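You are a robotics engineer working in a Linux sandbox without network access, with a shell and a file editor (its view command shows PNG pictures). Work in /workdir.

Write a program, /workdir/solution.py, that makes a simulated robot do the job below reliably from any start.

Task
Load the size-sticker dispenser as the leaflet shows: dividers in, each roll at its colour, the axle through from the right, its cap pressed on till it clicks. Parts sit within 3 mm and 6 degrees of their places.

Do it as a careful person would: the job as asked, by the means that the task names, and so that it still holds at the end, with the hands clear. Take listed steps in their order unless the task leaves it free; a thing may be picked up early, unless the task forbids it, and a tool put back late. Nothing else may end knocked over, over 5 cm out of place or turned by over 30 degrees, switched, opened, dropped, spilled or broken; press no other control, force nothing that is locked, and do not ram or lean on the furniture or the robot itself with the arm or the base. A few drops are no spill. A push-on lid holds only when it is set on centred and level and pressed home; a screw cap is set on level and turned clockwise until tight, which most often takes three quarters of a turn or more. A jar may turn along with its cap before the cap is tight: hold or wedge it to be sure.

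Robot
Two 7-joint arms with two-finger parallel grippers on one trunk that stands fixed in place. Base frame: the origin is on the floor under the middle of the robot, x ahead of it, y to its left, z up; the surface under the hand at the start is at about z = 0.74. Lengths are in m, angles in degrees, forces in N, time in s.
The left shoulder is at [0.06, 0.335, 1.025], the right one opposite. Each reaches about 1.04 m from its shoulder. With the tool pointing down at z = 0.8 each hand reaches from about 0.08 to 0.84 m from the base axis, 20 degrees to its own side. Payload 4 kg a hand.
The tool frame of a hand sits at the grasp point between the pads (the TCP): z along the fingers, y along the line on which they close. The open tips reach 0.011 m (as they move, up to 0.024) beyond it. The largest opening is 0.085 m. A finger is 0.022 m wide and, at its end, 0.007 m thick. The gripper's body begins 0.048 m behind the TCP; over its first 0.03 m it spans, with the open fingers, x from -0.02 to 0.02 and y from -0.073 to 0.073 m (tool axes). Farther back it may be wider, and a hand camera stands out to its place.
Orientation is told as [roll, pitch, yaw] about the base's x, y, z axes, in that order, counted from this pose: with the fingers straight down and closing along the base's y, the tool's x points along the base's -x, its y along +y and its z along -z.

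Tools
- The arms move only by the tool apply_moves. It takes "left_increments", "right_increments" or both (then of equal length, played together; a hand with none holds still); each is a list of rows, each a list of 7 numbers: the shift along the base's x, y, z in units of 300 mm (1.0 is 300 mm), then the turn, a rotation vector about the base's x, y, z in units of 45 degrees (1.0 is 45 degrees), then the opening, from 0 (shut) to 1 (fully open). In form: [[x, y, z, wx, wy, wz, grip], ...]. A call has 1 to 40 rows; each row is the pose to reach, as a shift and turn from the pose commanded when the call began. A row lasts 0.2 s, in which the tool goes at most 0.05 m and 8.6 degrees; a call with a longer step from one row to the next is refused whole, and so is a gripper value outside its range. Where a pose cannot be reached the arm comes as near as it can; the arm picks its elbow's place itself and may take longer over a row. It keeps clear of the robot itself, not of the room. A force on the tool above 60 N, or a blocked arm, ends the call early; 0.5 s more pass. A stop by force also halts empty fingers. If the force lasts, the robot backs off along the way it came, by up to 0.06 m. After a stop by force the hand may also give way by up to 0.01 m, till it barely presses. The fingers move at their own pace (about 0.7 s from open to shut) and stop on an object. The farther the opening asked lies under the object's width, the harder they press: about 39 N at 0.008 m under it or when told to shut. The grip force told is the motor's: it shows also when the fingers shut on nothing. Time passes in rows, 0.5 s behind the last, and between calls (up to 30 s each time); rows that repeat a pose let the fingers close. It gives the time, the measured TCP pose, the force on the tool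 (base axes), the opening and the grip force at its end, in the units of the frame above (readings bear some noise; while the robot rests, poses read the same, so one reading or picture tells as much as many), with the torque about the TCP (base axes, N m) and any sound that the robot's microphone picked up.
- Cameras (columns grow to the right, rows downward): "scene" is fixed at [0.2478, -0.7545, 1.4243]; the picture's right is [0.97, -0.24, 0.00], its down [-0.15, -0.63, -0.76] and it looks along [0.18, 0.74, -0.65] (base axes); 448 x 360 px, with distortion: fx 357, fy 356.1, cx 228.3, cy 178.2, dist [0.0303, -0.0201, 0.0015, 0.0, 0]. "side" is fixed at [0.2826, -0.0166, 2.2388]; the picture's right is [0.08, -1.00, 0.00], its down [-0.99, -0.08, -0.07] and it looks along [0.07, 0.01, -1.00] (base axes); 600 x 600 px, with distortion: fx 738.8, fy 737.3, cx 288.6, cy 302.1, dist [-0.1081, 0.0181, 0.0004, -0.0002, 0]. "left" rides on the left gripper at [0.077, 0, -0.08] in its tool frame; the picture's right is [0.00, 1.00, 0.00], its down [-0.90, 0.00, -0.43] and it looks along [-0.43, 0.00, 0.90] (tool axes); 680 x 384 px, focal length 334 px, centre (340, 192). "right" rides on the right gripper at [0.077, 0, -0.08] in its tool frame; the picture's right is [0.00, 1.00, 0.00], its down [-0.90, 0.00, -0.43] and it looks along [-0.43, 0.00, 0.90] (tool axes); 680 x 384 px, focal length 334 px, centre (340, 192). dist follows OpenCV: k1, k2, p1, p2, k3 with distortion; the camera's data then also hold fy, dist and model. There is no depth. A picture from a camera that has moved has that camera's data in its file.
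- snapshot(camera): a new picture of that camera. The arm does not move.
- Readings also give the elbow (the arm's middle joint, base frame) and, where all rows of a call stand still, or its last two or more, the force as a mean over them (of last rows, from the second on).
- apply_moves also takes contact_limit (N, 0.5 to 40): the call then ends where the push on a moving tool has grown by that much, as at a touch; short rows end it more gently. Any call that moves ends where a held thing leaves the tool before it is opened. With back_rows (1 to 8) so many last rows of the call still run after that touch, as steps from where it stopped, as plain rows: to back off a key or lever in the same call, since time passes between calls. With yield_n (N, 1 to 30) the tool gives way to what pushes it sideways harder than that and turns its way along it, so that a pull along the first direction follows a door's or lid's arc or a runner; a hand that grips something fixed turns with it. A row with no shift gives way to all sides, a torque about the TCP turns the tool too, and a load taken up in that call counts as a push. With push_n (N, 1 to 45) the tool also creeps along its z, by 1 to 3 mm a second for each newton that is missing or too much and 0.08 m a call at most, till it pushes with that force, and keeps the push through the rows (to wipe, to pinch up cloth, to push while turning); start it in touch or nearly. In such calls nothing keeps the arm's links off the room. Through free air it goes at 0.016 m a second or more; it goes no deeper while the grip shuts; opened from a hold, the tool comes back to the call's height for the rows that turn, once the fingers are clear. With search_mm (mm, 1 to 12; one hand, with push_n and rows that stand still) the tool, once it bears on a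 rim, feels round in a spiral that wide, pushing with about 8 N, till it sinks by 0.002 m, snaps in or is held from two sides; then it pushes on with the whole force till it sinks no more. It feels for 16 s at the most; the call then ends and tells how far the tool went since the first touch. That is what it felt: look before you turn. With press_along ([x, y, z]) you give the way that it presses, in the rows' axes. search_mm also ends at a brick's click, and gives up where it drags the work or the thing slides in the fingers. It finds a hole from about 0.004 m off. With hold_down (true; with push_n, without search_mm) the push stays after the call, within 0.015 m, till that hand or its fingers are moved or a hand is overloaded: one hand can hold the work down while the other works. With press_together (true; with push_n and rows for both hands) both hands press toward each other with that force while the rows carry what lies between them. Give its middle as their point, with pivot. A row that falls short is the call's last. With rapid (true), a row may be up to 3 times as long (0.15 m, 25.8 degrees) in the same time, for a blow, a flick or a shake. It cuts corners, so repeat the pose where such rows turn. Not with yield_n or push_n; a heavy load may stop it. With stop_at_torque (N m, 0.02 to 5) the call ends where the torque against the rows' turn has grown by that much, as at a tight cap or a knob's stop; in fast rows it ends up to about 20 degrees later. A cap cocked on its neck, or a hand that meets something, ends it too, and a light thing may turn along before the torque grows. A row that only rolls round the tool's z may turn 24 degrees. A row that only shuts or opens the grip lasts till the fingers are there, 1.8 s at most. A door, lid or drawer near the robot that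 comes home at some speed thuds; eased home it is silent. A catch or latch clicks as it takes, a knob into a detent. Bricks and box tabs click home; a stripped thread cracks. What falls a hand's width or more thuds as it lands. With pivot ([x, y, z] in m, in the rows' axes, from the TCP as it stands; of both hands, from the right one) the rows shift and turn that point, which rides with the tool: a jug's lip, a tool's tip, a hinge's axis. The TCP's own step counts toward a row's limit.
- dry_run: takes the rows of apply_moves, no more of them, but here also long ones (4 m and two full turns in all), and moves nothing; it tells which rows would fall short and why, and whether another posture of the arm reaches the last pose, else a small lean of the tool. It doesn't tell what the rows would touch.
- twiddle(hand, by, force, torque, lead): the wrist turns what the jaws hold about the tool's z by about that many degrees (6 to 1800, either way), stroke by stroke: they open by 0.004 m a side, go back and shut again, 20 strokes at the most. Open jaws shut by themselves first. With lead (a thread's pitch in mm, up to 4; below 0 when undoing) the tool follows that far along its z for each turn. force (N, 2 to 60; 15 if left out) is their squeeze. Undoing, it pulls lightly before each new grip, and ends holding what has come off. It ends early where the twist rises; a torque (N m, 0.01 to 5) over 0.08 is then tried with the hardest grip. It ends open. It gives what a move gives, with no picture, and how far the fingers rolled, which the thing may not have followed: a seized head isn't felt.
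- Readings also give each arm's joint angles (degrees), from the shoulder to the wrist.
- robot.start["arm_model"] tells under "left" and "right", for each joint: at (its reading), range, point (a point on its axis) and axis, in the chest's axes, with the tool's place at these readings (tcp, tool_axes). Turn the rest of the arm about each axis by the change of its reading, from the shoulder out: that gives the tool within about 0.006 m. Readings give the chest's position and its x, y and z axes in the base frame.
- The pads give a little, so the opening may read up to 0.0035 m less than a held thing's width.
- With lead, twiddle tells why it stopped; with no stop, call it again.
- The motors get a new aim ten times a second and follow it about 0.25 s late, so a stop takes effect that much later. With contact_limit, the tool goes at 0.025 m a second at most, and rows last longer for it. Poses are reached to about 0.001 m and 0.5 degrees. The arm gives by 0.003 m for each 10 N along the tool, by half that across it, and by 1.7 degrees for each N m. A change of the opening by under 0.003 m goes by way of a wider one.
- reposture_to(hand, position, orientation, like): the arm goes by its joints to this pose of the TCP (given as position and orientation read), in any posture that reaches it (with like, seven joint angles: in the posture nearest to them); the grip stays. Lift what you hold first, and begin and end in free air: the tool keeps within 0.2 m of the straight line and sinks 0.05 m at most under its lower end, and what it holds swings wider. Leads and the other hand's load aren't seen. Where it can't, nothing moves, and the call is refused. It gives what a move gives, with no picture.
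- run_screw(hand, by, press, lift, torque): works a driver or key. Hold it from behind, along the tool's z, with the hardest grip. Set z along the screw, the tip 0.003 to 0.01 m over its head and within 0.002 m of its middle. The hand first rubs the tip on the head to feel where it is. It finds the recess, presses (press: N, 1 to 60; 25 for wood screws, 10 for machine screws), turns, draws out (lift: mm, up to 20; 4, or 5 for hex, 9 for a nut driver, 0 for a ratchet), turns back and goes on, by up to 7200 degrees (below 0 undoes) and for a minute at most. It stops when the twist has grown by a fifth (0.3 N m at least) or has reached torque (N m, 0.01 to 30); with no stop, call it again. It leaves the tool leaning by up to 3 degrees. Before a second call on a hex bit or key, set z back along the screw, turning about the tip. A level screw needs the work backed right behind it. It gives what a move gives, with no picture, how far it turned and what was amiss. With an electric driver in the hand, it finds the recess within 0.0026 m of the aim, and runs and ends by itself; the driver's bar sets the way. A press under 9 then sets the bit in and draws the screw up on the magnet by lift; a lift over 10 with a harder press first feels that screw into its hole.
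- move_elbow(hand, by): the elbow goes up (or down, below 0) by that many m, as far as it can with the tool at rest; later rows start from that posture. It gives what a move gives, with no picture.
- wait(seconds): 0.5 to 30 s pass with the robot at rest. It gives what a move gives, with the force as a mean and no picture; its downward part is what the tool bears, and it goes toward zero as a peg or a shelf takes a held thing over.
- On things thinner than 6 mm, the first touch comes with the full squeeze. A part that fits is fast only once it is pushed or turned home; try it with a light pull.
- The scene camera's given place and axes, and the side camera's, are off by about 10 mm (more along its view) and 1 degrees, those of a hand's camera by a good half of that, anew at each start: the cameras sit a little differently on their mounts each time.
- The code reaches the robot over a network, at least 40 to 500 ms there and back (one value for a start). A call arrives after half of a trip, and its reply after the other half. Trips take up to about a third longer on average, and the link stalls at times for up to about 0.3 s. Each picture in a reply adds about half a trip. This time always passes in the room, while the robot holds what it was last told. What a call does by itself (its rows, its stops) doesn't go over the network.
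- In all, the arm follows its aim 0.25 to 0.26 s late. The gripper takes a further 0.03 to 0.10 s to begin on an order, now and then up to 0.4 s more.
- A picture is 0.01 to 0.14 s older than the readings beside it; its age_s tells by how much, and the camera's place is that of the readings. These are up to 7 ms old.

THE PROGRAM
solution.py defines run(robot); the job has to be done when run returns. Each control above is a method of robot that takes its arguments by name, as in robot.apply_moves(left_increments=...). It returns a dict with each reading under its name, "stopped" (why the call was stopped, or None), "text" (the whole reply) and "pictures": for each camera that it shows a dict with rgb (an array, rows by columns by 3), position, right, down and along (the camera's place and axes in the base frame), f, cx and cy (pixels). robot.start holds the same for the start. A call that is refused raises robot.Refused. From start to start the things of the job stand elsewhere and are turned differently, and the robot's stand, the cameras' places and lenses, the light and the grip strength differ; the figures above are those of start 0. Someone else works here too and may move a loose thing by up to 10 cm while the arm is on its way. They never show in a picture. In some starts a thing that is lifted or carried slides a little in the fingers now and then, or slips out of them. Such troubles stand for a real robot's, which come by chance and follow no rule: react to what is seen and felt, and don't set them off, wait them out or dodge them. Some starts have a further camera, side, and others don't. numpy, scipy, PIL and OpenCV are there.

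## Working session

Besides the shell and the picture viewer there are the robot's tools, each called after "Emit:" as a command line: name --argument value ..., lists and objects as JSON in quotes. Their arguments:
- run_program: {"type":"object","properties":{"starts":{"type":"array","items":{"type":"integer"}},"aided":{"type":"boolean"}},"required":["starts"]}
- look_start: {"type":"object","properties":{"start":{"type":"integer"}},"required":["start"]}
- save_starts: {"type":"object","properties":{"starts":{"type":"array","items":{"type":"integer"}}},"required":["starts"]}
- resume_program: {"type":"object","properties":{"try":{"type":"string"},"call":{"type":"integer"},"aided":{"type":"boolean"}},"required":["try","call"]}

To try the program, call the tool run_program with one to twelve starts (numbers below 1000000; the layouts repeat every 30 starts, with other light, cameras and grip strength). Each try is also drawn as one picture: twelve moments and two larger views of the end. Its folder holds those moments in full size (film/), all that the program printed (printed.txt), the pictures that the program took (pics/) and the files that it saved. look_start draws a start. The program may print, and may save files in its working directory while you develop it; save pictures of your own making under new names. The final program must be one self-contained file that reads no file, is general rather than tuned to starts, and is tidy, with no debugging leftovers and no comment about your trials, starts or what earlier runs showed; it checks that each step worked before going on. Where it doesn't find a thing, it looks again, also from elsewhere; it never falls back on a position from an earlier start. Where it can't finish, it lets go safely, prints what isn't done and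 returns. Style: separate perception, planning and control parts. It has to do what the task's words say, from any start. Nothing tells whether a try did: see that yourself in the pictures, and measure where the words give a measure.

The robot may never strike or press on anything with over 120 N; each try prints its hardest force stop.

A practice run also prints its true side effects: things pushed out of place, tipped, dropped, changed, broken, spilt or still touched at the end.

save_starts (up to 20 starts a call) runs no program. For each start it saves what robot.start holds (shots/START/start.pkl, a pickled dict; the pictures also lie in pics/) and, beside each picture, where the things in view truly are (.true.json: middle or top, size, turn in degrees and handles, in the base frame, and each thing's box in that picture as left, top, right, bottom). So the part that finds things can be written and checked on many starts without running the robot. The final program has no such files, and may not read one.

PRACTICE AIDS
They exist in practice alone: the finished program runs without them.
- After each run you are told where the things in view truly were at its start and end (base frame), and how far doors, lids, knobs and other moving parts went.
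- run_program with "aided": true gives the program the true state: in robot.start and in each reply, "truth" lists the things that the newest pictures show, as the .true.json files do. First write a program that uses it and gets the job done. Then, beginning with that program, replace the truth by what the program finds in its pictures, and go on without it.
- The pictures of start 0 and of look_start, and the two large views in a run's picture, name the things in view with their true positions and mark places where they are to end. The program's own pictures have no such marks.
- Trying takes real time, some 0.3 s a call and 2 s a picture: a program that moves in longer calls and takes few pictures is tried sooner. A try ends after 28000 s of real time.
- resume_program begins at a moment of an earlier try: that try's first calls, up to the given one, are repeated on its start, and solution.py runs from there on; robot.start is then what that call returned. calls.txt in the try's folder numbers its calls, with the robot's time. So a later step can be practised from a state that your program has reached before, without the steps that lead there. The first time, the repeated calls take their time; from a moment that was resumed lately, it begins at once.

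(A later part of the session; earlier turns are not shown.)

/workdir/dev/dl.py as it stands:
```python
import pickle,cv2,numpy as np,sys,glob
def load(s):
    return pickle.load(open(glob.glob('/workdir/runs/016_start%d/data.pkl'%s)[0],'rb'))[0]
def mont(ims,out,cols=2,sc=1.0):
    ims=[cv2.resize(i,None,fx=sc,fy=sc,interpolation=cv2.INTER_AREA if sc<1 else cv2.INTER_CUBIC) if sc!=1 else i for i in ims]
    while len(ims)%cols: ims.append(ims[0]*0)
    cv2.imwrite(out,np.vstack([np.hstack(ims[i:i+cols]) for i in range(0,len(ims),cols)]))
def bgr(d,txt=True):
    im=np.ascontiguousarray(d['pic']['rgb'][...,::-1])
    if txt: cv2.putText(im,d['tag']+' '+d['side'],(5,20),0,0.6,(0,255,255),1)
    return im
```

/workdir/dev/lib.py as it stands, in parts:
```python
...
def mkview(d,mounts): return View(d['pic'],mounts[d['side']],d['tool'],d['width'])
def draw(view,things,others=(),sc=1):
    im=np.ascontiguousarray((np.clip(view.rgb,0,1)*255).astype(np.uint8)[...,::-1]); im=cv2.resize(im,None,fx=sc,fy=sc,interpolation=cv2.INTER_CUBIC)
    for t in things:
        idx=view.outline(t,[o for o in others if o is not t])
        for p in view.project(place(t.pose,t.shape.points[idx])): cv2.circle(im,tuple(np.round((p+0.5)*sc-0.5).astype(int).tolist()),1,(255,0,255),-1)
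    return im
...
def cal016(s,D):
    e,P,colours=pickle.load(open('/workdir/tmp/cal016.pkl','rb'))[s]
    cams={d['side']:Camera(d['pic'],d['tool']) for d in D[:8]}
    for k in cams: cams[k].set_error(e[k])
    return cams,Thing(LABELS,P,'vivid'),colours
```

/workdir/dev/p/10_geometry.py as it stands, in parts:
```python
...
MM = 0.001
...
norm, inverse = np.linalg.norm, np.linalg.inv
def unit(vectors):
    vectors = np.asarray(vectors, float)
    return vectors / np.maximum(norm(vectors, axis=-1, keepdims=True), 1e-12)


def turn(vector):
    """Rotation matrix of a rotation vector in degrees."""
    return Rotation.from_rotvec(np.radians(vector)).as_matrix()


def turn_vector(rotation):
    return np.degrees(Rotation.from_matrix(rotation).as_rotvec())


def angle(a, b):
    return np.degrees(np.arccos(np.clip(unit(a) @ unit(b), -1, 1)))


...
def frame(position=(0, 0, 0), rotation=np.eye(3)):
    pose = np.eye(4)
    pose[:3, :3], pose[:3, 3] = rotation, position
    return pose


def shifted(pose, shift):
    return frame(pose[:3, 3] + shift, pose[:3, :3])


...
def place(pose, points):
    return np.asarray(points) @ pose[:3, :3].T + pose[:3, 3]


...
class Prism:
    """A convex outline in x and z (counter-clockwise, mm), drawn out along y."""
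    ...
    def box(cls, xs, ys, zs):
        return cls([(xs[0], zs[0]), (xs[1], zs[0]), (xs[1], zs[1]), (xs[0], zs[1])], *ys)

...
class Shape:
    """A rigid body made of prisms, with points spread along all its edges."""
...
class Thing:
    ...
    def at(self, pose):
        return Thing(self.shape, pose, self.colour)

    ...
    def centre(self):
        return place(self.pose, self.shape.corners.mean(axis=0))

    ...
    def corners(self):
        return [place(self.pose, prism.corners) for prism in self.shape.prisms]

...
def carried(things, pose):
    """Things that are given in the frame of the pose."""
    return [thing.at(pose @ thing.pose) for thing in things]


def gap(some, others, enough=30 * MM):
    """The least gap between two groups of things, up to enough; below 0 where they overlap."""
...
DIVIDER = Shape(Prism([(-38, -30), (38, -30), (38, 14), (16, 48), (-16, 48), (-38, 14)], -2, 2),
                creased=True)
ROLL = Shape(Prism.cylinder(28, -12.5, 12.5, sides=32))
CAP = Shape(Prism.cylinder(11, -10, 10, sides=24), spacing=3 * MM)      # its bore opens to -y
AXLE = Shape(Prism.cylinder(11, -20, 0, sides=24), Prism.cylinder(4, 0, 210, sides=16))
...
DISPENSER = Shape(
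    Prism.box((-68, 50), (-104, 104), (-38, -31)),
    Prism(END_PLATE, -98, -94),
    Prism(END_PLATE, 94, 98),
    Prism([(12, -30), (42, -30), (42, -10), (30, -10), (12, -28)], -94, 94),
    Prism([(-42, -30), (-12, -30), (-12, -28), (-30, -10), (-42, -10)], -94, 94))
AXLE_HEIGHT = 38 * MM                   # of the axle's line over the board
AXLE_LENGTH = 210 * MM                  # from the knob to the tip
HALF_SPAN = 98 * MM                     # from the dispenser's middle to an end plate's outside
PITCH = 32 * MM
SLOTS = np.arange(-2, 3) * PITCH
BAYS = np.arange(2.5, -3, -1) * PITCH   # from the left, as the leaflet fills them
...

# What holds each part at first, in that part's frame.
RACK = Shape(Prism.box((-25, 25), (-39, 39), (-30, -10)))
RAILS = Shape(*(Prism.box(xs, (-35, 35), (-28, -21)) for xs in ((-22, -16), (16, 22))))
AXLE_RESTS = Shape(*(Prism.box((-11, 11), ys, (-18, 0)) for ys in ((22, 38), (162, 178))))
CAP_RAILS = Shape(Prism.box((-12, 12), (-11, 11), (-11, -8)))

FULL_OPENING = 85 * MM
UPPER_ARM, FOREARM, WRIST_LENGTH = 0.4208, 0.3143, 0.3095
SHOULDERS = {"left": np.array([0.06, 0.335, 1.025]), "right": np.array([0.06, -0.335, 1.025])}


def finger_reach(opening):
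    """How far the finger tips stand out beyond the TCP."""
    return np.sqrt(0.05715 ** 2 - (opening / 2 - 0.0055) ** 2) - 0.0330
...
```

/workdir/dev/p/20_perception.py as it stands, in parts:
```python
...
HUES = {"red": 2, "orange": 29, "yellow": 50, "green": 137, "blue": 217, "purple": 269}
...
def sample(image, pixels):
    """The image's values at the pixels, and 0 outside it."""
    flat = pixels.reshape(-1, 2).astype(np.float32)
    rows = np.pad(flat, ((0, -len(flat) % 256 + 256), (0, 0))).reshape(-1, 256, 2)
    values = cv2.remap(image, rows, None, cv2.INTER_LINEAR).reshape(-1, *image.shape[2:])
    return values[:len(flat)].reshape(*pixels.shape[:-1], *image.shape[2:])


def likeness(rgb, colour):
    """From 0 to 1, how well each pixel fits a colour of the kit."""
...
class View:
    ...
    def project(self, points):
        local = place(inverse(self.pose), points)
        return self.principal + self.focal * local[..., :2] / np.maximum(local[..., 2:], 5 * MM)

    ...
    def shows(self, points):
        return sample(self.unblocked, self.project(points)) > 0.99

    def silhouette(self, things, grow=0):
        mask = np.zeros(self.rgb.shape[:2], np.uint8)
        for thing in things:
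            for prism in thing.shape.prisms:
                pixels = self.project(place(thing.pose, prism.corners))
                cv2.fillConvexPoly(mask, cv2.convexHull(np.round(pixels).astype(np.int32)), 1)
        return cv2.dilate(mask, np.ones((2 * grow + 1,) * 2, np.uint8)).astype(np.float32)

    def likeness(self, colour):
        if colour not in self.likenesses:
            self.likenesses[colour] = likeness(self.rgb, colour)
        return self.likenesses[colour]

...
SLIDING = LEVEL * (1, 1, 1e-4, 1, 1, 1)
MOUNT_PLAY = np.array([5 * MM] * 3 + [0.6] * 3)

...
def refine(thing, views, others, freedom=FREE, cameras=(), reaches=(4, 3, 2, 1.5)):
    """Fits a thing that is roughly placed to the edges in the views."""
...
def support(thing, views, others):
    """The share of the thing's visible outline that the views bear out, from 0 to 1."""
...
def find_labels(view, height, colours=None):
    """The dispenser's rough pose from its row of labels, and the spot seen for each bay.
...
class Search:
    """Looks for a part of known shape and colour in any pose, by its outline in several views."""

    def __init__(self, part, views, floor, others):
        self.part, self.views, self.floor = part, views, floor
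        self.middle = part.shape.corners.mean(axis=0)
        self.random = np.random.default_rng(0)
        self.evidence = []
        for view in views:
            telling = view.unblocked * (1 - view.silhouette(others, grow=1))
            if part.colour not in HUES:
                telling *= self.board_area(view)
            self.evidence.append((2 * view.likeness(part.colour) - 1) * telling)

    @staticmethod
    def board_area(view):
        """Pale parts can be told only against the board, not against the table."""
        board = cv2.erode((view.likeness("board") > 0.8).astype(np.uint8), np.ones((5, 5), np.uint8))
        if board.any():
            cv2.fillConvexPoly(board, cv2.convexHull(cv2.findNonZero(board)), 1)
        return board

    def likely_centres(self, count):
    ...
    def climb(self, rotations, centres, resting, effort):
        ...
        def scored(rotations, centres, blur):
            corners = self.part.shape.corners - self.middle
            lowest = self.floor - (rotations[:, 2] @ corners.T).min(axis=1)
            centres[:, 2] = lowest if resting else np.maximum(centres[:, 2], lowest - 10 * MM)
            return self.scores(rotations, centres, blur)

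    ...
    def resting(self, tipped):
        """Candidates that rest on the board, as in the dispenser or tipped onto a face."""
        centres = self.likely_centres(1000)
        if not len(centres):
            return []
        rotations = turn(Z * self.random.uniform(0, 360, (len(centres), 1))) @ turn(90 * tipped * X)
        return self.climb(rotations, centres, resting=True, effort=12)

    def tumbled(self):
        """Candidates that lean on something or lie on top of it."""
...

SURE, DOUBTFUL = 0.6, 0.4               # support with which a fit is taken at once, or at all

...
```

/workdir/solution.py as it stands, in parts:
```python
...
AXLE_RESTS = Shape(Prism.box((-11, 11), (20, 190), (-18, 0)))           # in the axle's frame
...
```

View /workdir/tmp/a.png

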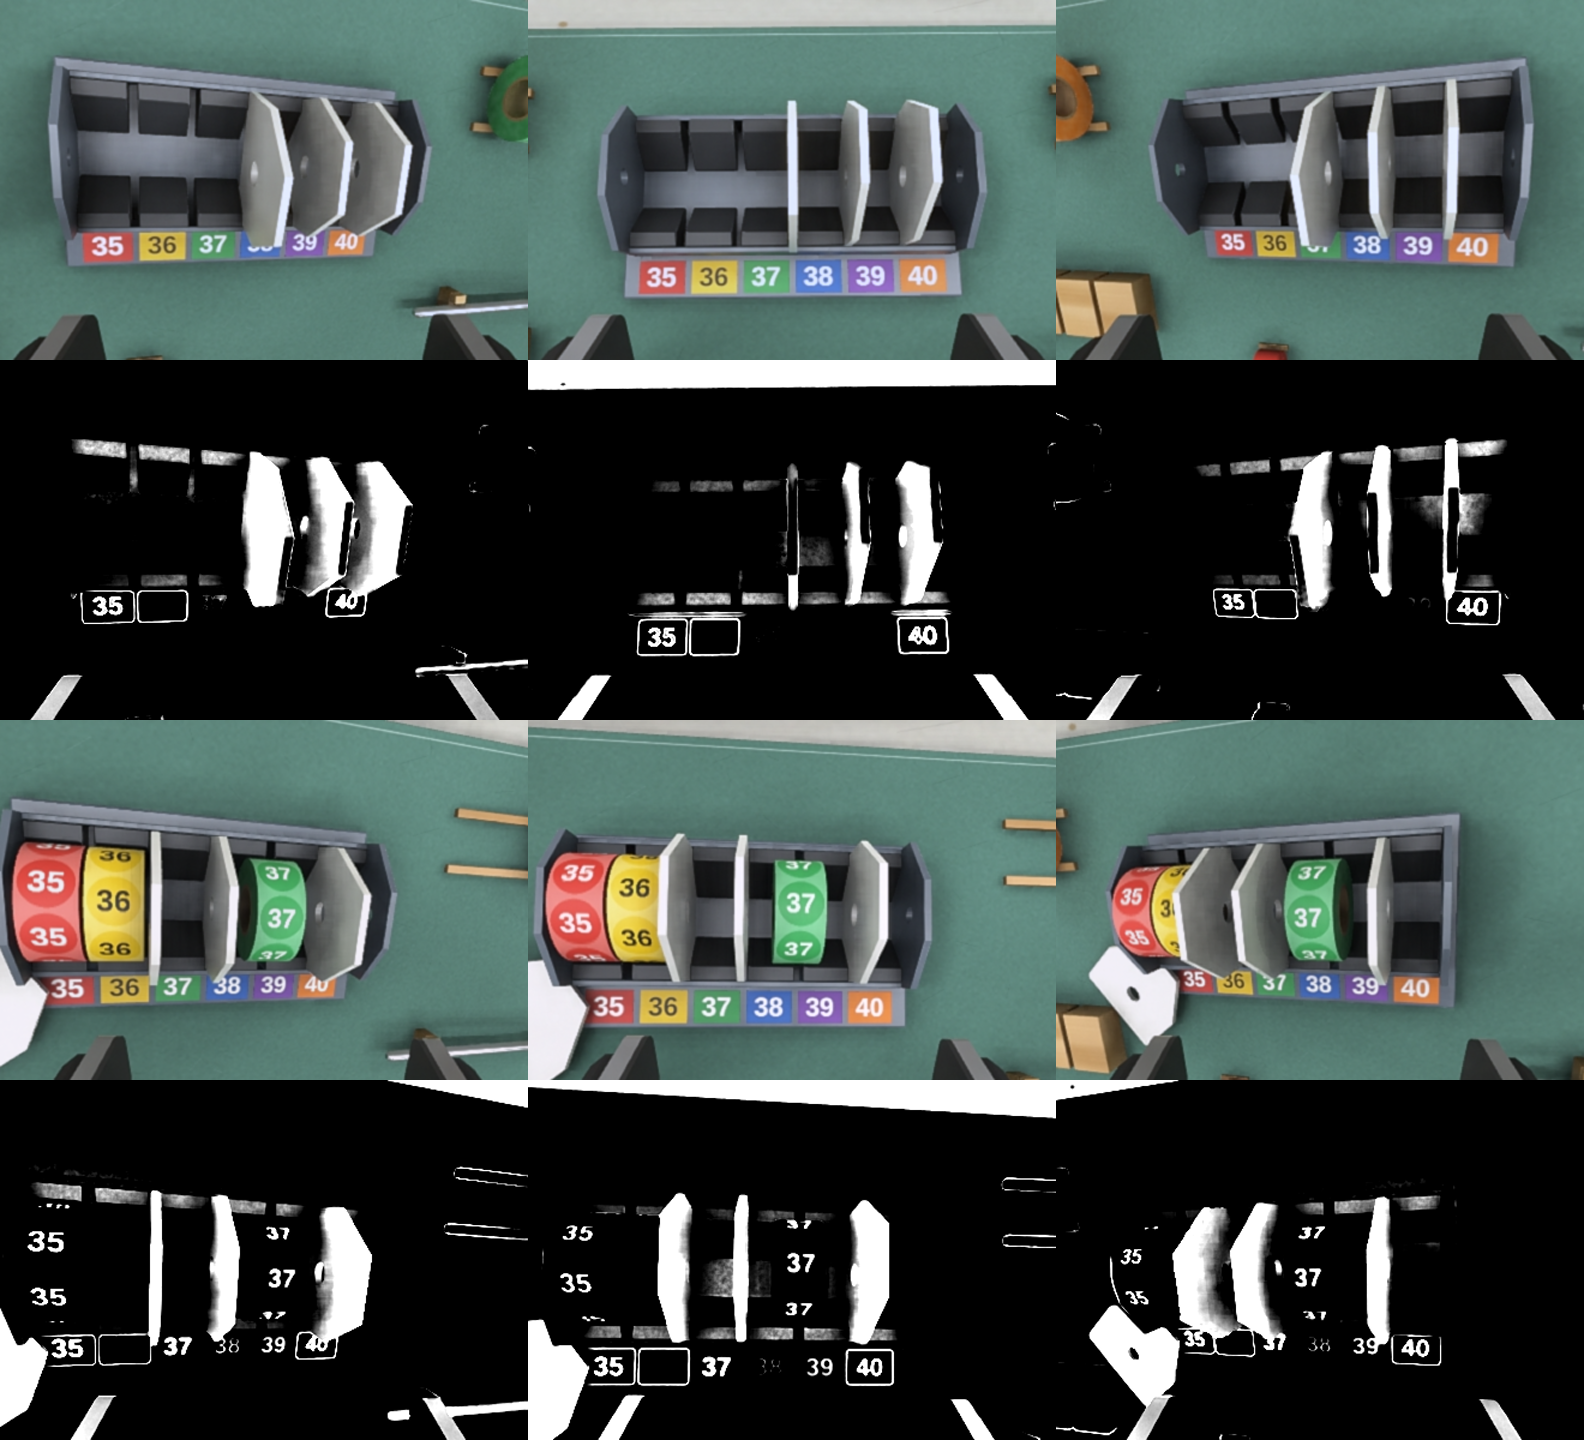

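```bash
cd /workdir/dev && cat > t.py <<'EOF'
from lib import *
import pickle,glob
ims=[]
for s in (72,115,90):
    D=load(s); cams,L,colours=cal016(s,D); B=D[0]['B']
    print(s,list(dict.fromkeys(d['tag'] for d in D))[-14:])
s=72
D=load(s); cams,L,colours=cal016(s,D); B=D[0]['B']
fix=[Thing(RACK,frame(B+[-0.06,0.2+0.04*k,0.03])) for k in range(5)]+[Thing(RAILS,frame(B+[0.1,y,0.028])) for y in (.2,.27,.34,-.2,-.27,-.34)]+[Thing(AXLE_RESTS,frame(B+[-0.06,-0.35,0.018])),Thing(CAP_RAILS,frame(B+[-0.1,0.06,0.011]))]
for tag,k in (('pre div4',1),('pre orange',0),('pre axle',1),('pre cap',0),('final',0),('final',3)):
    ds=[d for d in D if d['tag']==tag]
    if len(ds)>k: v=mkview(ds[k],cams); ims.append(draw(v,fix,sc=1.4))
mont(ims,'../tmp/a.png',2)
EOF
python3 t.py
```

```text
72 ['held blue', 'post blue', 'pre purple', 'held purple', 'post purple', 'pre orange', 'drop orange', 'pre axle', 'grip axle', 'drop axle', 'pre cap', 'grip cap', 'drop cap', 'final']
115 ['drop blue', 'pre purple', 'held purple', 'post purple', 'pre orange', 'held orange', 'post orange', 'pre axle', 'grip axle', 'held axle', 'pre cap', 'grip cap', 'held cap', 'final']
90 ['pre yellow', 'drop yellow', 'pre green', 'held green', 'post green', 'pre blue', 'pre purple', 'held purple', 'post purple', 'pre orange', 'pre axle', 'grip axle', 'drop axle', 'pre cap']
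```

View /workdir/tmp/a.png

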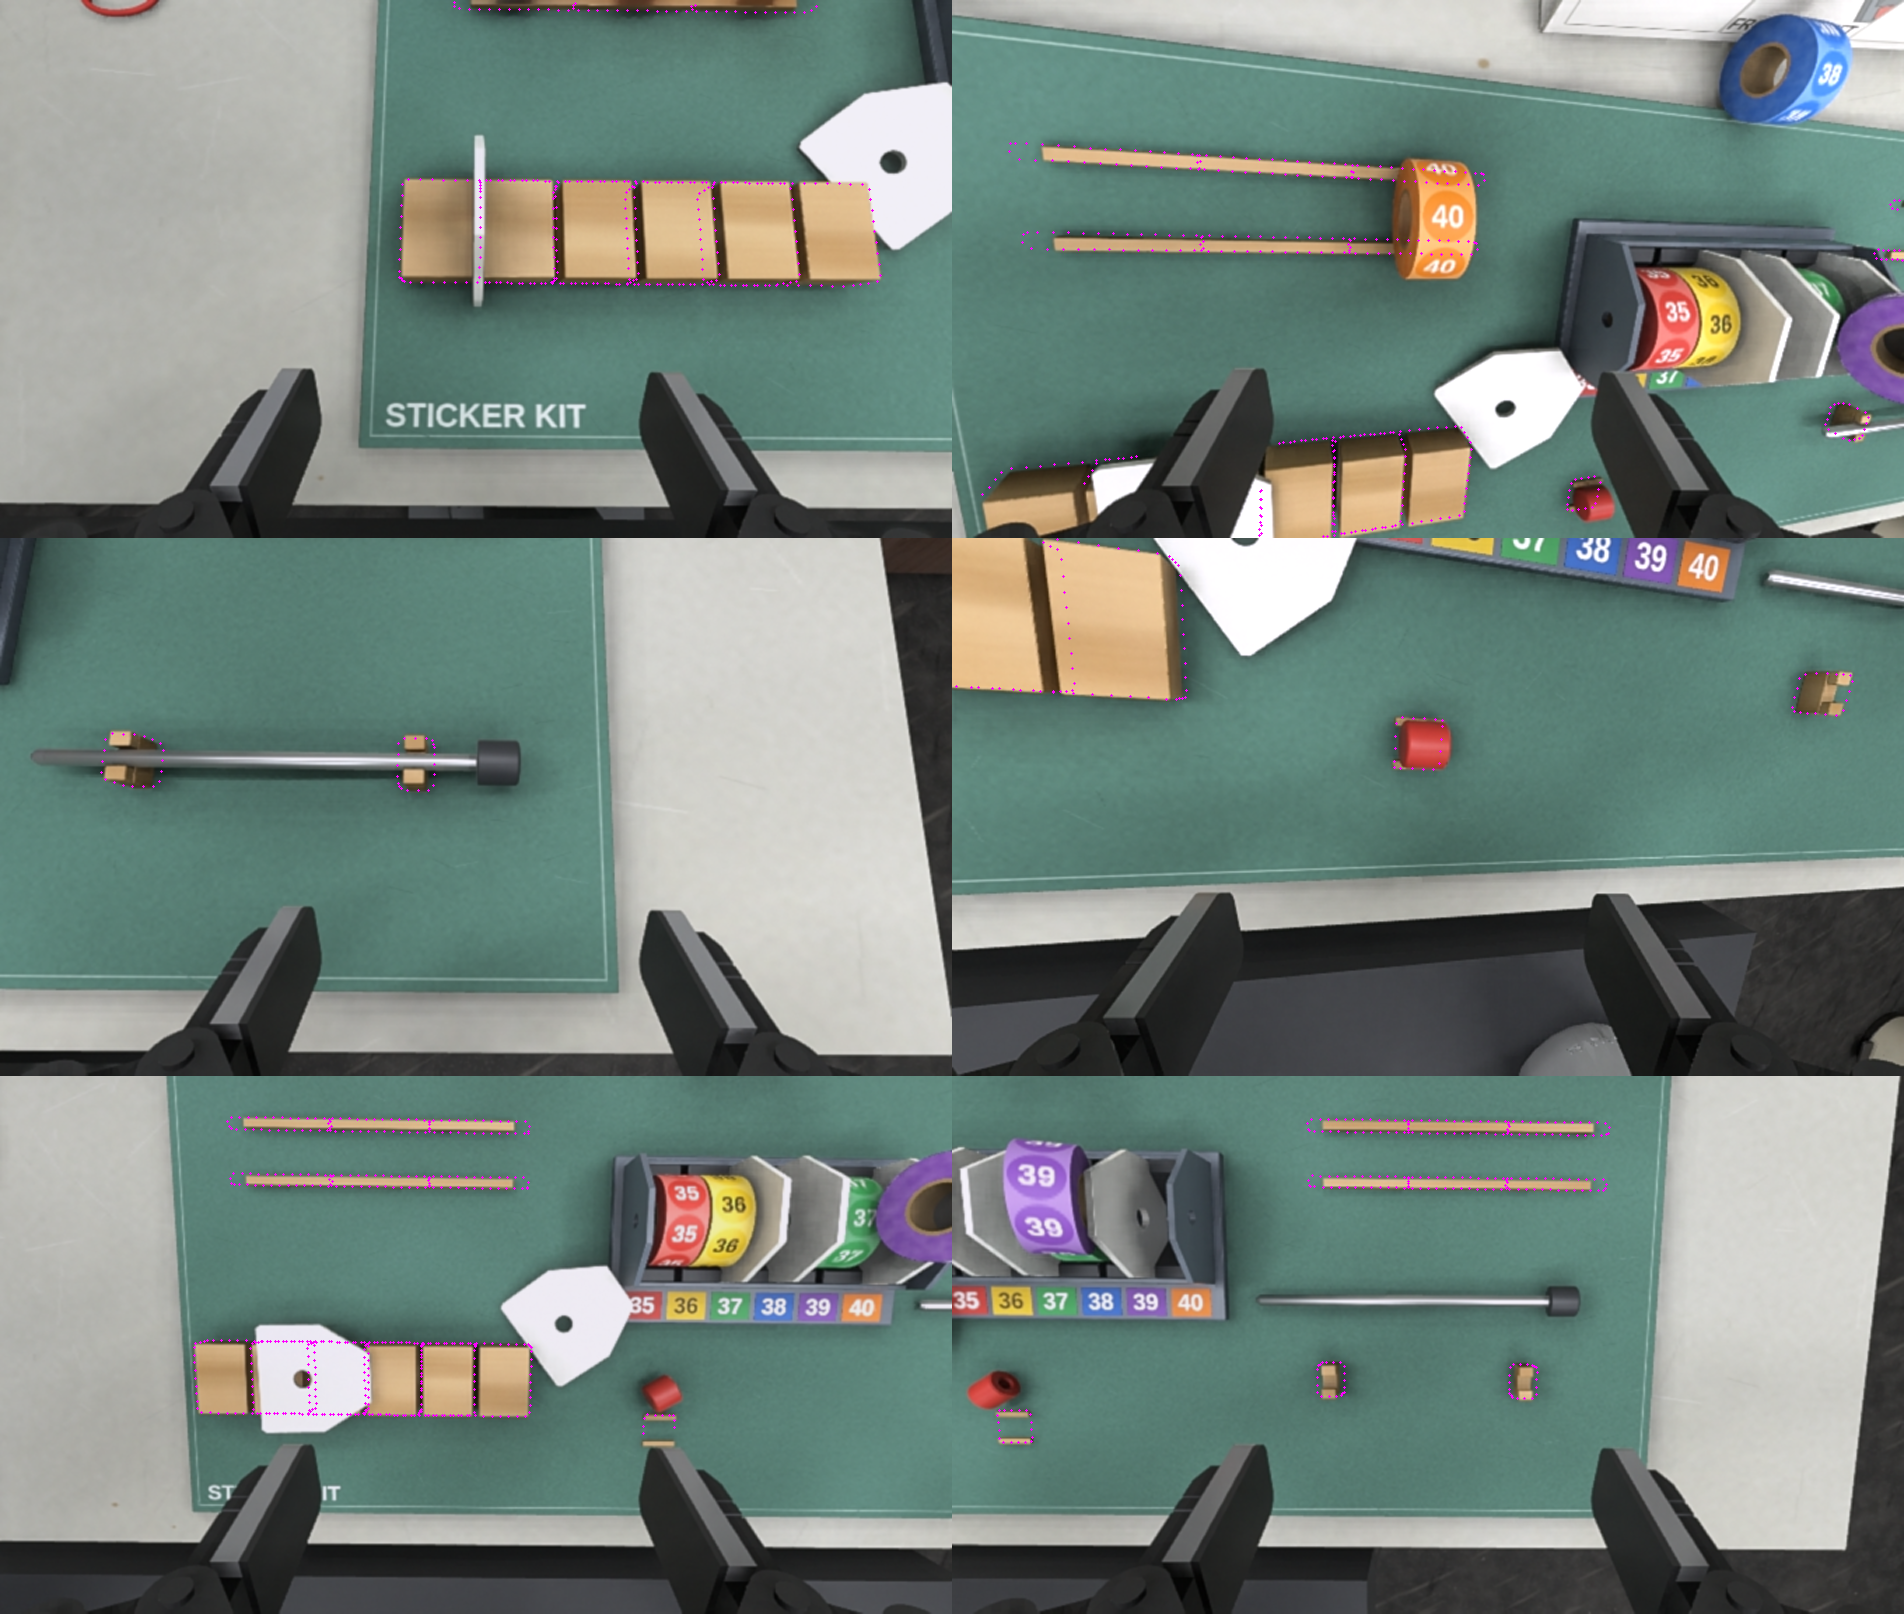

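```bash
cd /workdir/dev && python3 - <<'EOF'
p='p/10_geometry.py'; s=open(p).read()
a=s.index('# What holds each part at first'); b=s.index('FULL_OPENING')
s=s[:a]+'''# What holds each part at first, in that part's frame.
HOLDERS = {
    DIVIDER: Shape(Prism.box((-25, 25), (-39, 39), (-30, -10))),
    ROLL: Shape(*(Prism.box(xs, (-35, 35), (-28, -21)) for xs in ((-22, -16), (16, 22)))),
    AXLE: Shape(*(Prism.box((-11, 11), ys, (-18, 2)) for ys in ((22, 38), (162, 178)))),
    CAP: Shape(Prism.box((-12, 12), (-11, 11), (-11, -8)))}

BOARD_THICKNESS = 9 * MM
TABLE_HEIGHT = 0.74
SLAB = Shape(Prism.box((0, 2000), (-2000, 2000), (-100, 0)), spacing=1)
LEAFLET_STAND = Shape(Prism([(0, 0), (250, 0), (250, 300)], -600, 600), spacing=1)

'''+s[b:]
s=s.replace('''AXLE_LENGTH = 210 * MM                  # from the knob to the tip
''','''AXLE_LENGTH = 210 * MM                  # from the knob to the tip
CAP_SEAT = 108.5 * MM                   # from the dispenser's middle to the pressed cap's
''')
open(p,'w').write(s)

p='p/20_perception.py'; s=open(p).read()
s=s.replace('''    def __init__(self, part, views, floor, others):
        self.part, self.views, self.floor = part, views, floor
        self.middle = part.shape.corners.mean(axis=0)
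        self.random = np.random.default_rng(0)
        self.evidence = []
        for view in views:
            telling = view.unblocked * (1 - view.silhouette(others, grow=1))
            if part.colour not in HUES:
                telling *= self.board_area(view)
            self.evidence.append((2 * view.likeness(part.colour) - 1) * telling)

    @staticmethod
    def board_area(view):
        """Pale parts can be told only against the board, not against the table."""
        board = cv2.erode((view.likeness("board") > 0.8).astype(np.uint8), np.ones((5, 5), np.uint8))
        if board.any():
            cv2.fillConvexPoly(board, cv2.convexHull(cv2.findNonZero(board)), 1)
        return board
''','''    def __init__(self, part, views, floor, known):
        self.part, self.views, self.floor = part, views, floor
        self.middle = part.shape.corners.mean(axis=0)
        self.random = np.random.default_rng(0)
        self.evidence = [self.weigh(view, known) for view in views]

    def weigh(self, view, known):
        """For each pixel from -1 (the part is not there) over 0 (can't tell) to 1."""
        colour = self.part.colour
        evidence = (2 * view.likeness(colour) - 1) * view.unblocked
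        unexplained = evidence * (1 - view.silhouette(known, grow=1))
        if colour in HUES:
            alike = [thing for thing in known if thing.colour in (colour, "vivid")]
            return np.maximum(unexplained, evidence * (1 - view.silhouette(alike, grow=1)))
        # Pale parts can be told only against the board, not against the table.
        board = cv2.erode((view.likeness("board") > 0.8).astype(np.uint8), np.ones((5, 5), np.uint8))
        if board.any():
            cv2.fillConvexPoly(board, cv2.convexHull(cv2.findNonZero(board)), 1)
        return unexplained * board
''')
s=s.replace('''            centres[:, 2] = lowest if resting else np.maximum(centres[:, 2], lowest - 10 * MM)
''','''            least, most = (0, 10 * MM) if resting else (-BOARD_THICKNESS, 0.1)
            centres[:, 2] = np.clip(centres[:, 2], lowest + least, lowest + most)
''')
s=s.replace('''"""Candidates that rest on the board, as in the dispenser or tipped onto a face."""''','''"""Candidates on the board or a holder, standing as in the dispenser or tipped flat."""''')
a=s.index('SURE, DOUBTFUL')
s=s[:a]+'''def bore_sign(cap, views):
    """Above 0 if the bore shows at the cap's -y end or a closed face at the other; 0 if neither."""
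    around = np.radians(np.arange(0, 360, 45))
    ring = np.c_[np.cos(around), 0 * around, np.sin(around)]
    total = 0.0
    for view, end in itertools.product(views, (-1, 1)):
        middle = end * 10 * MM * Y
        facing = unit(place(inverse(cap.pose), view.eye) - middle)[1] * end
        inner, outer = (place(cap.pose, middle + radius * ring) for radius in (2 * MM, 7.5 * MM))
        if facing > 0.35 and view.shows(outer).all():
            dark, bright = (sample(view.rgb, view.project(points))[:, 0].mean() for points in (inner, outer))
            total += end * np.clip(dark / bright - 0.85, -0.15, 0.15)
    return total


def find_held(part, views, others):
    """A part in the fingers as the views show it, or None; it may have slid down."""
    fits = [refine(part.at(shifted(part.pose, -slide * Z)), views, others, reaches=(5, 3, 2, 1.5))
            for slide in np.arange(0, 13, 3) * MM]
    values = [support(fit, views, others) for fit in fits]
    return fits[np.argmax(values)] if max(values) > DOUBTFUL else None


class Bench:
    """What is known of the dispenser, the parts and the board."""

    GRID = np.moveaxis(np.mgrid[0.1:0.9:0.004, -0.9:0.7:0.004], 0, -1)

    def __init__(self, labels, colours):
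        self.labels, self.colours = labels, colours
        self.floor = labels.pose[2, 3] - AXLE_HEIGHT
        self.kit = {f"{colour} roll": Thing(ROLL, None, colour) for colour in colours}
        self.kit |= {f"divider {i + 1}": Thing(DIVIDER, None, "white") for i in range(len(SLOTS))}
        self.kit |= {"axle": Thing(AXLE, None, "grey"), "cap": Thing(CAP, None, "red")}
        self.parts = {}                 # those of the kit whose pose is known
        self.holders = {}
        self.board = self.bare = None

    def along_axle(self, y):
        return self.labels.pose @ frame(y * Y)

    def seats(self, part):
        """The poses in the dispenser at which the part may end."""
        if part.shape is ROLL:
            return [self.along_axle(BAYS[self.colours.index(part.colour)])]
        return [self.along_axle(y) for y in {DIVIDER: SLOTS, AXLE: [-HALF_SPAN], CAP: [CAP_SEAT]}[part.shape]]

    @staticmethod
    def sits_at(part, seat):
        local = inverse(seat) @ part.pose
        axis = abs(local[1, 1]) if part.shape in (DIVIDER, ROLL) else local[1, 1]
        level = min(axis, local[2, 2]) if part.shape is DIVIDER else axis
        return norm(local[:3, 3]) < 2.8 * MM and level > np.cos(np.radians(5.5))

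    def is_seated(self, name):
        part = self.parts.get(name)
        return part is not None and any(self.sits_at(part, seat) for seat in self.seats(part))

    def things(self, but=None):
        """Everything known that stands on the board."""
        return [Thing(DISPENSER, self.labels.pose), *self.holders.values(),
                *(part for name, part in self.parts.items() if name != but)]

    def ground(self):
        """The table, the board and the leaflet's stand, which begins behind all parts."""
        table = Thing(SLAB, frame((self.floor - BOARD_THICKNESS) * Z))
        if self.board is None:
            return [table]
        stand = Thing(LEAFLET_STAND, self.board.pose @ frame(self.board.shape.corners.max(axis=0) * X))
        while gap([stand], self.parts.values(), MM) < 0:
            stand = stand.at(shifted(stand.pose, 4 * MM * X))
        return [table, self.board, stand]

    def map_board(self, views):
        """Finds the board's outline and how far each point on it is from anything not bare."""
        points = np.insert(self.GRID, 2, self.floor, axis=2)
        votes = sum(sample(view.likeness("board") * view.unblocked, view.project(points)) for view in views)
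        bare = cv2.morphologyEx((votes > 0.7).astype(np.uint8), cv2.MORPH_OPEN, np.ones((3, 3), np.uint8))
        self.bare = cv2.distanceTransform(bare, cv2.DIST_L2, 3) * 4 * MM
        contours = cv2.findContours(bare, cv2.RETR_EXTERNAL, cv2.CHAIN_APPROX_SIMPLE)[0]
        rim = self.GRID[tuple(max(contours, key=cv2.contourArea)[:, 0, ::-1].T)]
        middle, sides, yaw = cv2.minAreaRect((rim / MM).astype(np.float32))
        quarters = round(yaw / 90)
        depth, width = np.roll(sides, quarters) / 2 + 2
        shape = Shape(Prism.box((-depth, depth), (-width, width), (-BOARD_THICKNESS / MM, 0)), spacing=1)
        self.board = Thing(shape, frame([*np.array(middle) * MM, self.floor], turn((yaw - 90 * quarters) * Z)))

    def room(self, points):
        """How far the bare board reaches round each of these points."""
        return sample(self.bare, (points[..., 1::-1] - self.GRID[0, 0, ::-1]) / (4 * MM))

    def track_dispenser(self, views, covers=()):
        """Follows the dispenser, which stands loose, and what sits in it. Tells if it showed."""
        height = self.labels.centre[2]
        rough = [found[0] for view in views if (found := find_labels(view, height, self.colours))]
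        for pose in [self.labels.pose] + rough:
            move = pose @ inverse(self.labels.pose)
            seated = {name: part for name, part in self.parts.items() if self.is_seated(name)}
            others = [*covers, *carried(seated.values(), move)]
            others += [part for name, part in self.parts.items() if name not in seated]
            labels = refine(self.labels.at(pose), views, others, SLIDING)
            if support(labels, views, others) > SURE:
                move = labels.pose @ inverse(self.labels.pose)
                self.parts.update(zip(seated, carried(seated.values(), move)))
                self.labels = labels
                return True
        return False

    def locate(self, name, views):
        """Finds a part in the views, first where it was; one that does not show counts as lost."""
        last, kind = self.parts.pop(name, None), self.kit[name]
        known, covers = list(self.parts.values()), self.things()
        search = functools.cache(lambda: Search(kind, views, self.floor, known + [self.labels, covers[0]][:1]))
        stages = [lambda: [last] if last else [],
                  lambda: search().resting(False) + ([] if kind.shape is AXLE else search().resting(True)),
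                  lambda: search().tumbled()]
        best = DOUBTFUL
        for stage in stages:
            for candidate in stage():
                fit = refine(candidate, views, covers)
                value = support(fit, views, covers)
                if value > best and self.is_possible(fit, known):
                    self.parts[name], best = fit, value
            if best > SURE:
                break
        return best

    def is_possible(self, part, known):
        """No part lies within another, but for the axle."""
        solid = [other for other in known if AXLE not in (other.shape, part.shape)]
        return gap([part], solid, 0) > -3 * MM and part.bottom > self.floor - BOARD_THICKNESS - 4 * MM
'''
s=s.replace('''MOUNT_PLAY = ''','''SURE, DOUBTFUL = 0.6, 0.4                           # support to take a fit at once, or at all
MOUNT_PLAY = ''')
open(p,'w').write(s)
EOF
cat > t_s.py <<'EOF'
from lib import *
def truth_err(b,ds):
    n={DIVIDER:'divider',CAP:'end cap',AXLE:'axle'}.get(b.shape) or b.colour+' st'
    cen=place(b.pose,(b.shape.corners.max(0)+b.shape.corners.min(0))/2)
    tr=[t for d in ds for t in d['truth'] if n in t['name']]
    if not tr: return 'no truth'
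    t=min(tr,key=lambda t:norm(t['centre']-cen)); return '%s tilt %.1f/%.1f'%(((cen-t['centre'])*1000).round(1),angle(b.pose[:3,2] if b.shape is DIVIDER else b.pose[:3,1],Z),t['tilt'])
if __name__=='__main__':
  for s in map(int,sys.argv[1:]):
    D=load(s); cams,L,colours=cal016(s,D); B=D[0]['B']
    b=Bench(L,colours); ds=[d for d in D if d['tag']=='survey']+[D[2],D[8]]; vs=[mkview(d,cams) for d in ds]
    t=time.time(); b.map_board(vs); print(s,'board',(b.board.pose[:3,3]-B)*1000,b.board.shape.corners.max(0),turn_vector(b.board.pose[:3,:3]),'%.1f'%(time.time()-t),b.track_dispenser(vs))
    for n in b.kit:
        t=time.time(); v=b.locate(n,vs); print('  ',n,'%.2f'%v,truth_err(b.parts[n],ds) if n in b.parts else None,'%.1fs'%(time.time()-t),flush=True)
    cv2.imwrite('../tmp/bare%d.png'%s,cv2.resize(np.clip(b.bare*4000,0,255).astype(np.uint8),None,fx=2,fy=2))
EOF
(python3 t_s.py 72 115 > ../tmp/o1 2>&1 &  python3 t_s.py 90 202 > ../tmp/o2 2>&1; wait); cat ../tmp/o1 ../tmp/o2
```

```text
72 board [-4.    0.    0.37] [0.16 0.42 0.  ] [0. 0. 0.] 0.1 True
   red roll 0.84 [-0.5  0.2  0.6] tilt 89.6/90.0 1.8s
   yellow roll 0.76 [ 0.8 -0.1 -0.3] tilt 89.8/90.0 1.3s
   green roll 0.80 [0.4 0.3 0.3] tilt 90.3/90.0 1.8s
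   blue roll 0.84 [-0.1  0.7 -0.4] tilt 89.8/90.0 1.3s
   purple roll 0.80 [0.6 0.3 0.3] tilt 90.4/90.0 1.5s
   orange roll 0.76 [-0.2  0.4 -0. ] tilt 89.8/90.0 1.6s
   divider 1 0.64 [-0.3 -0.2  0.6] tilt 0.7/0.0 1.4s
   divider 2 0.59 [-0.2  0.2  0.4] tilt 0.2/0.0 4.1s
   divider 3 0.61 [ 0.4 -0.1  2.5] tilt 1.9/0.0 1.6s
   divider 4 0.57 [   3.1 -391.9   -5.7] tilt 141.8/0.0 5.1s
   divider 5 0.63 [   6.6 -497.1   15.1] tilt 114.8/0.0 4.4s
   axle 0.40 None 24.5s
   cap 0.82 [-0.3 -0.2 -0.3] tilt 87.7/90.0 3.2s
115 board [-16.     0.    -0.05] [0.15 0.42 0.  ] [0. 0. 0.] 0.0 True
   red roll 0.78 [-0.2  0.1 -0.6] tilt 89.7/90.0 2.8s
   yellow roll 0.58 [ 0.9 -0.9 -3.3] tilt 89.8/90.0 4.6s
   green roll 0.77 [ 0.5  0.1 -1.2] tilt 90.1/90.0 2.7s
   blue roll 0.79 [ 0.6  1.  -1.7] tilt 90.0/90.0 2.4s
   purple roll 0.74 [ 0.4  0.  -1.2] tilt 90.4/90.0 2.1s
   orange roll 0.64 [-0.2  0.1 -0.5] tilt 89.7/90.0 3.2s
   divider 1 0.65 [ 0.   0.1 -0.6] tilt 0.0/0.0 6.6s
   divider 2 0.65 [   5.9 -433.2    7.3] tilt 28.0/0.0 7.0s
   divider 3 0.62 [ 0.2 -0.4  0.1] tilt 1.7/0.0 7.5s
   divider 4 0.63 [ 0.   0.7 -0.9] tilt 0.3/0.0 6.6s
   divider 5 0.58 [ 0.   0.1 -0.3] tilt 0.3/0.0 7.3s
   axle 0.40 None 14.2s
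   cap 0.78 [-0.2  0.3 -0.2] tilt 93.1/90.0 2.7s
90 board [-6.    0.    0.17] [0.16 0.42 0.  ] [0. 0. 0.] 0.0 True
   red roll 0.86 [-0.3  0.  -0. ] tilt 90.1/90.0 1.8s
   yellow roll 0.73 [-0.1  0.   0.1] tilt 90.8/90.0 1.3s
   green roll 0.81 [ 0.4  0.  -0.3] tilt 89.8/90.0 1.7s
   blue roll 0.83 [-0.   0.6 -1.3] tilt 89.9/90.0 1.3s
   purple roll 0.83 [ 0.4  0.1 -0.4] tilt 90.2/90.0 1.5s
   orange roll 0.79 [-0.2  0.1 -0.2] tilt 89.6/90.0 2.0s
   divider 1 0.64 [-0.2  0.   0.9] tilt 0.4/0.0 1.8s
   divider 2 0.69 [-0.1 -0.3 -0. ] tilt 0.9/0.0 1.8s
   divider 3 0.69 [-0.5  0.9  0.2] tilt 2.1/0.0 1.6s
   divider 4 0.61 [-0.2 -0.  -0. ] tilt 0.2/0.0 1.7s
   divider 5 0.68 [-0.2  0.  -0.4] tilt 0.5/0.0 1.7s
   axle 0.40 None 19.9s
   cap 0.85 [-0.4 -0.  -0.5] tilt 88.7/90.0 3.9s
202 board [-8.    0.    0.15] [0.16 0.42 0.  ] [0. 0. 0.] 0.1 True
   red roll 0.83 [-0.3  0.1  0.7] tilt 90.3/90.0 3.6s
   yellow roll 0.78 [ 0.1  0.2 -0.5] tilt 89.7/90.0 2.6s
   green roll 0.77 [0.1 0.6 0.3] tilt 90.4/90.0 2.6s
   blue roll 0.79 [ 0.3  0.9 -0.7] tilt 90.6/90.0 1.9s
   purple roll 0.80 [0.1 0.8 0.4] tilt 90.5/90.0 2.9s
   orange roll 0.79 [-0.2  0.2  0.2] tilt 90.5/90.0 2.8s
   divider 1 0.64 [-0.1 -0.2  0.7] tilt 0.8/0.0 2.6s
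   divider 2 0.59 [-0.1  0.5  0.2] tilt 0.5/0.0 6.3s
   divider 3 0.63 [-0.3  1.1  0.4] tilt 1.9/0.0 2.6s
   divider 4 0.55 [ 0.4 -0.8  2.3] tilt 2.6/0.0 7.7s
   divider 5 0.71 [-0.1  0.2  0.4] tilt 0.4/0.0 2.3s
   axle 0.40 None 23.8s
   cap 0.83 [-0.1  0.1  0.3] tilt 86.7/90.0 2.8s
```

```bash
cd /workdir/dev && cat > t.py <<'EOF'
from t_s import *
ims=[]
s=72
D=load(s); cams,L,colours=cal016(s,D); B=D[0]['B']
b=Bench(L,colours); ds=[d for d in D if d['tag']=='survey']+[D[2],D[8]]; vs=[mkview(d,cams) for d in ds]
for n in list(b.kit)[:11]: b.locate(n,vs)
print([(n,(p.centre-B)*1000) for n,p in b.parts.items()][6:])
for v in vs[:6]:
    ims.append(draw(v,list(b.parts.values())[6:],b.things()))
    S=Search(b.kit['axle'],[v],b.floor,list(b.parts.values())+[L])
    ims.append(cv2.cvtColor(((S.evidence[0]+1)*127).astype(np.uint8),cv2.COLOR_GRAY2BGR))
    ims.append(cv2.cvtColor((v.likeness('white')*255).astype(np.uint8),cv2.COLOR_GRAY2BGR))
mont(ims,'../tmp/a.png',3,0.9)
EOF
python3 t.py
```

```text
[('divider 1', array([-60.33, 279.8 ,  41.29])), ('divider 2', array([-60.22, 200.15,  41.05])), ('divider 3', array([-59.43, 320.06,  47.31])), ('divider 4', array([-59.56, 240.02,  43.44])), ('divider 5', array([-60.98, 362.87,  41.11]))]
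```

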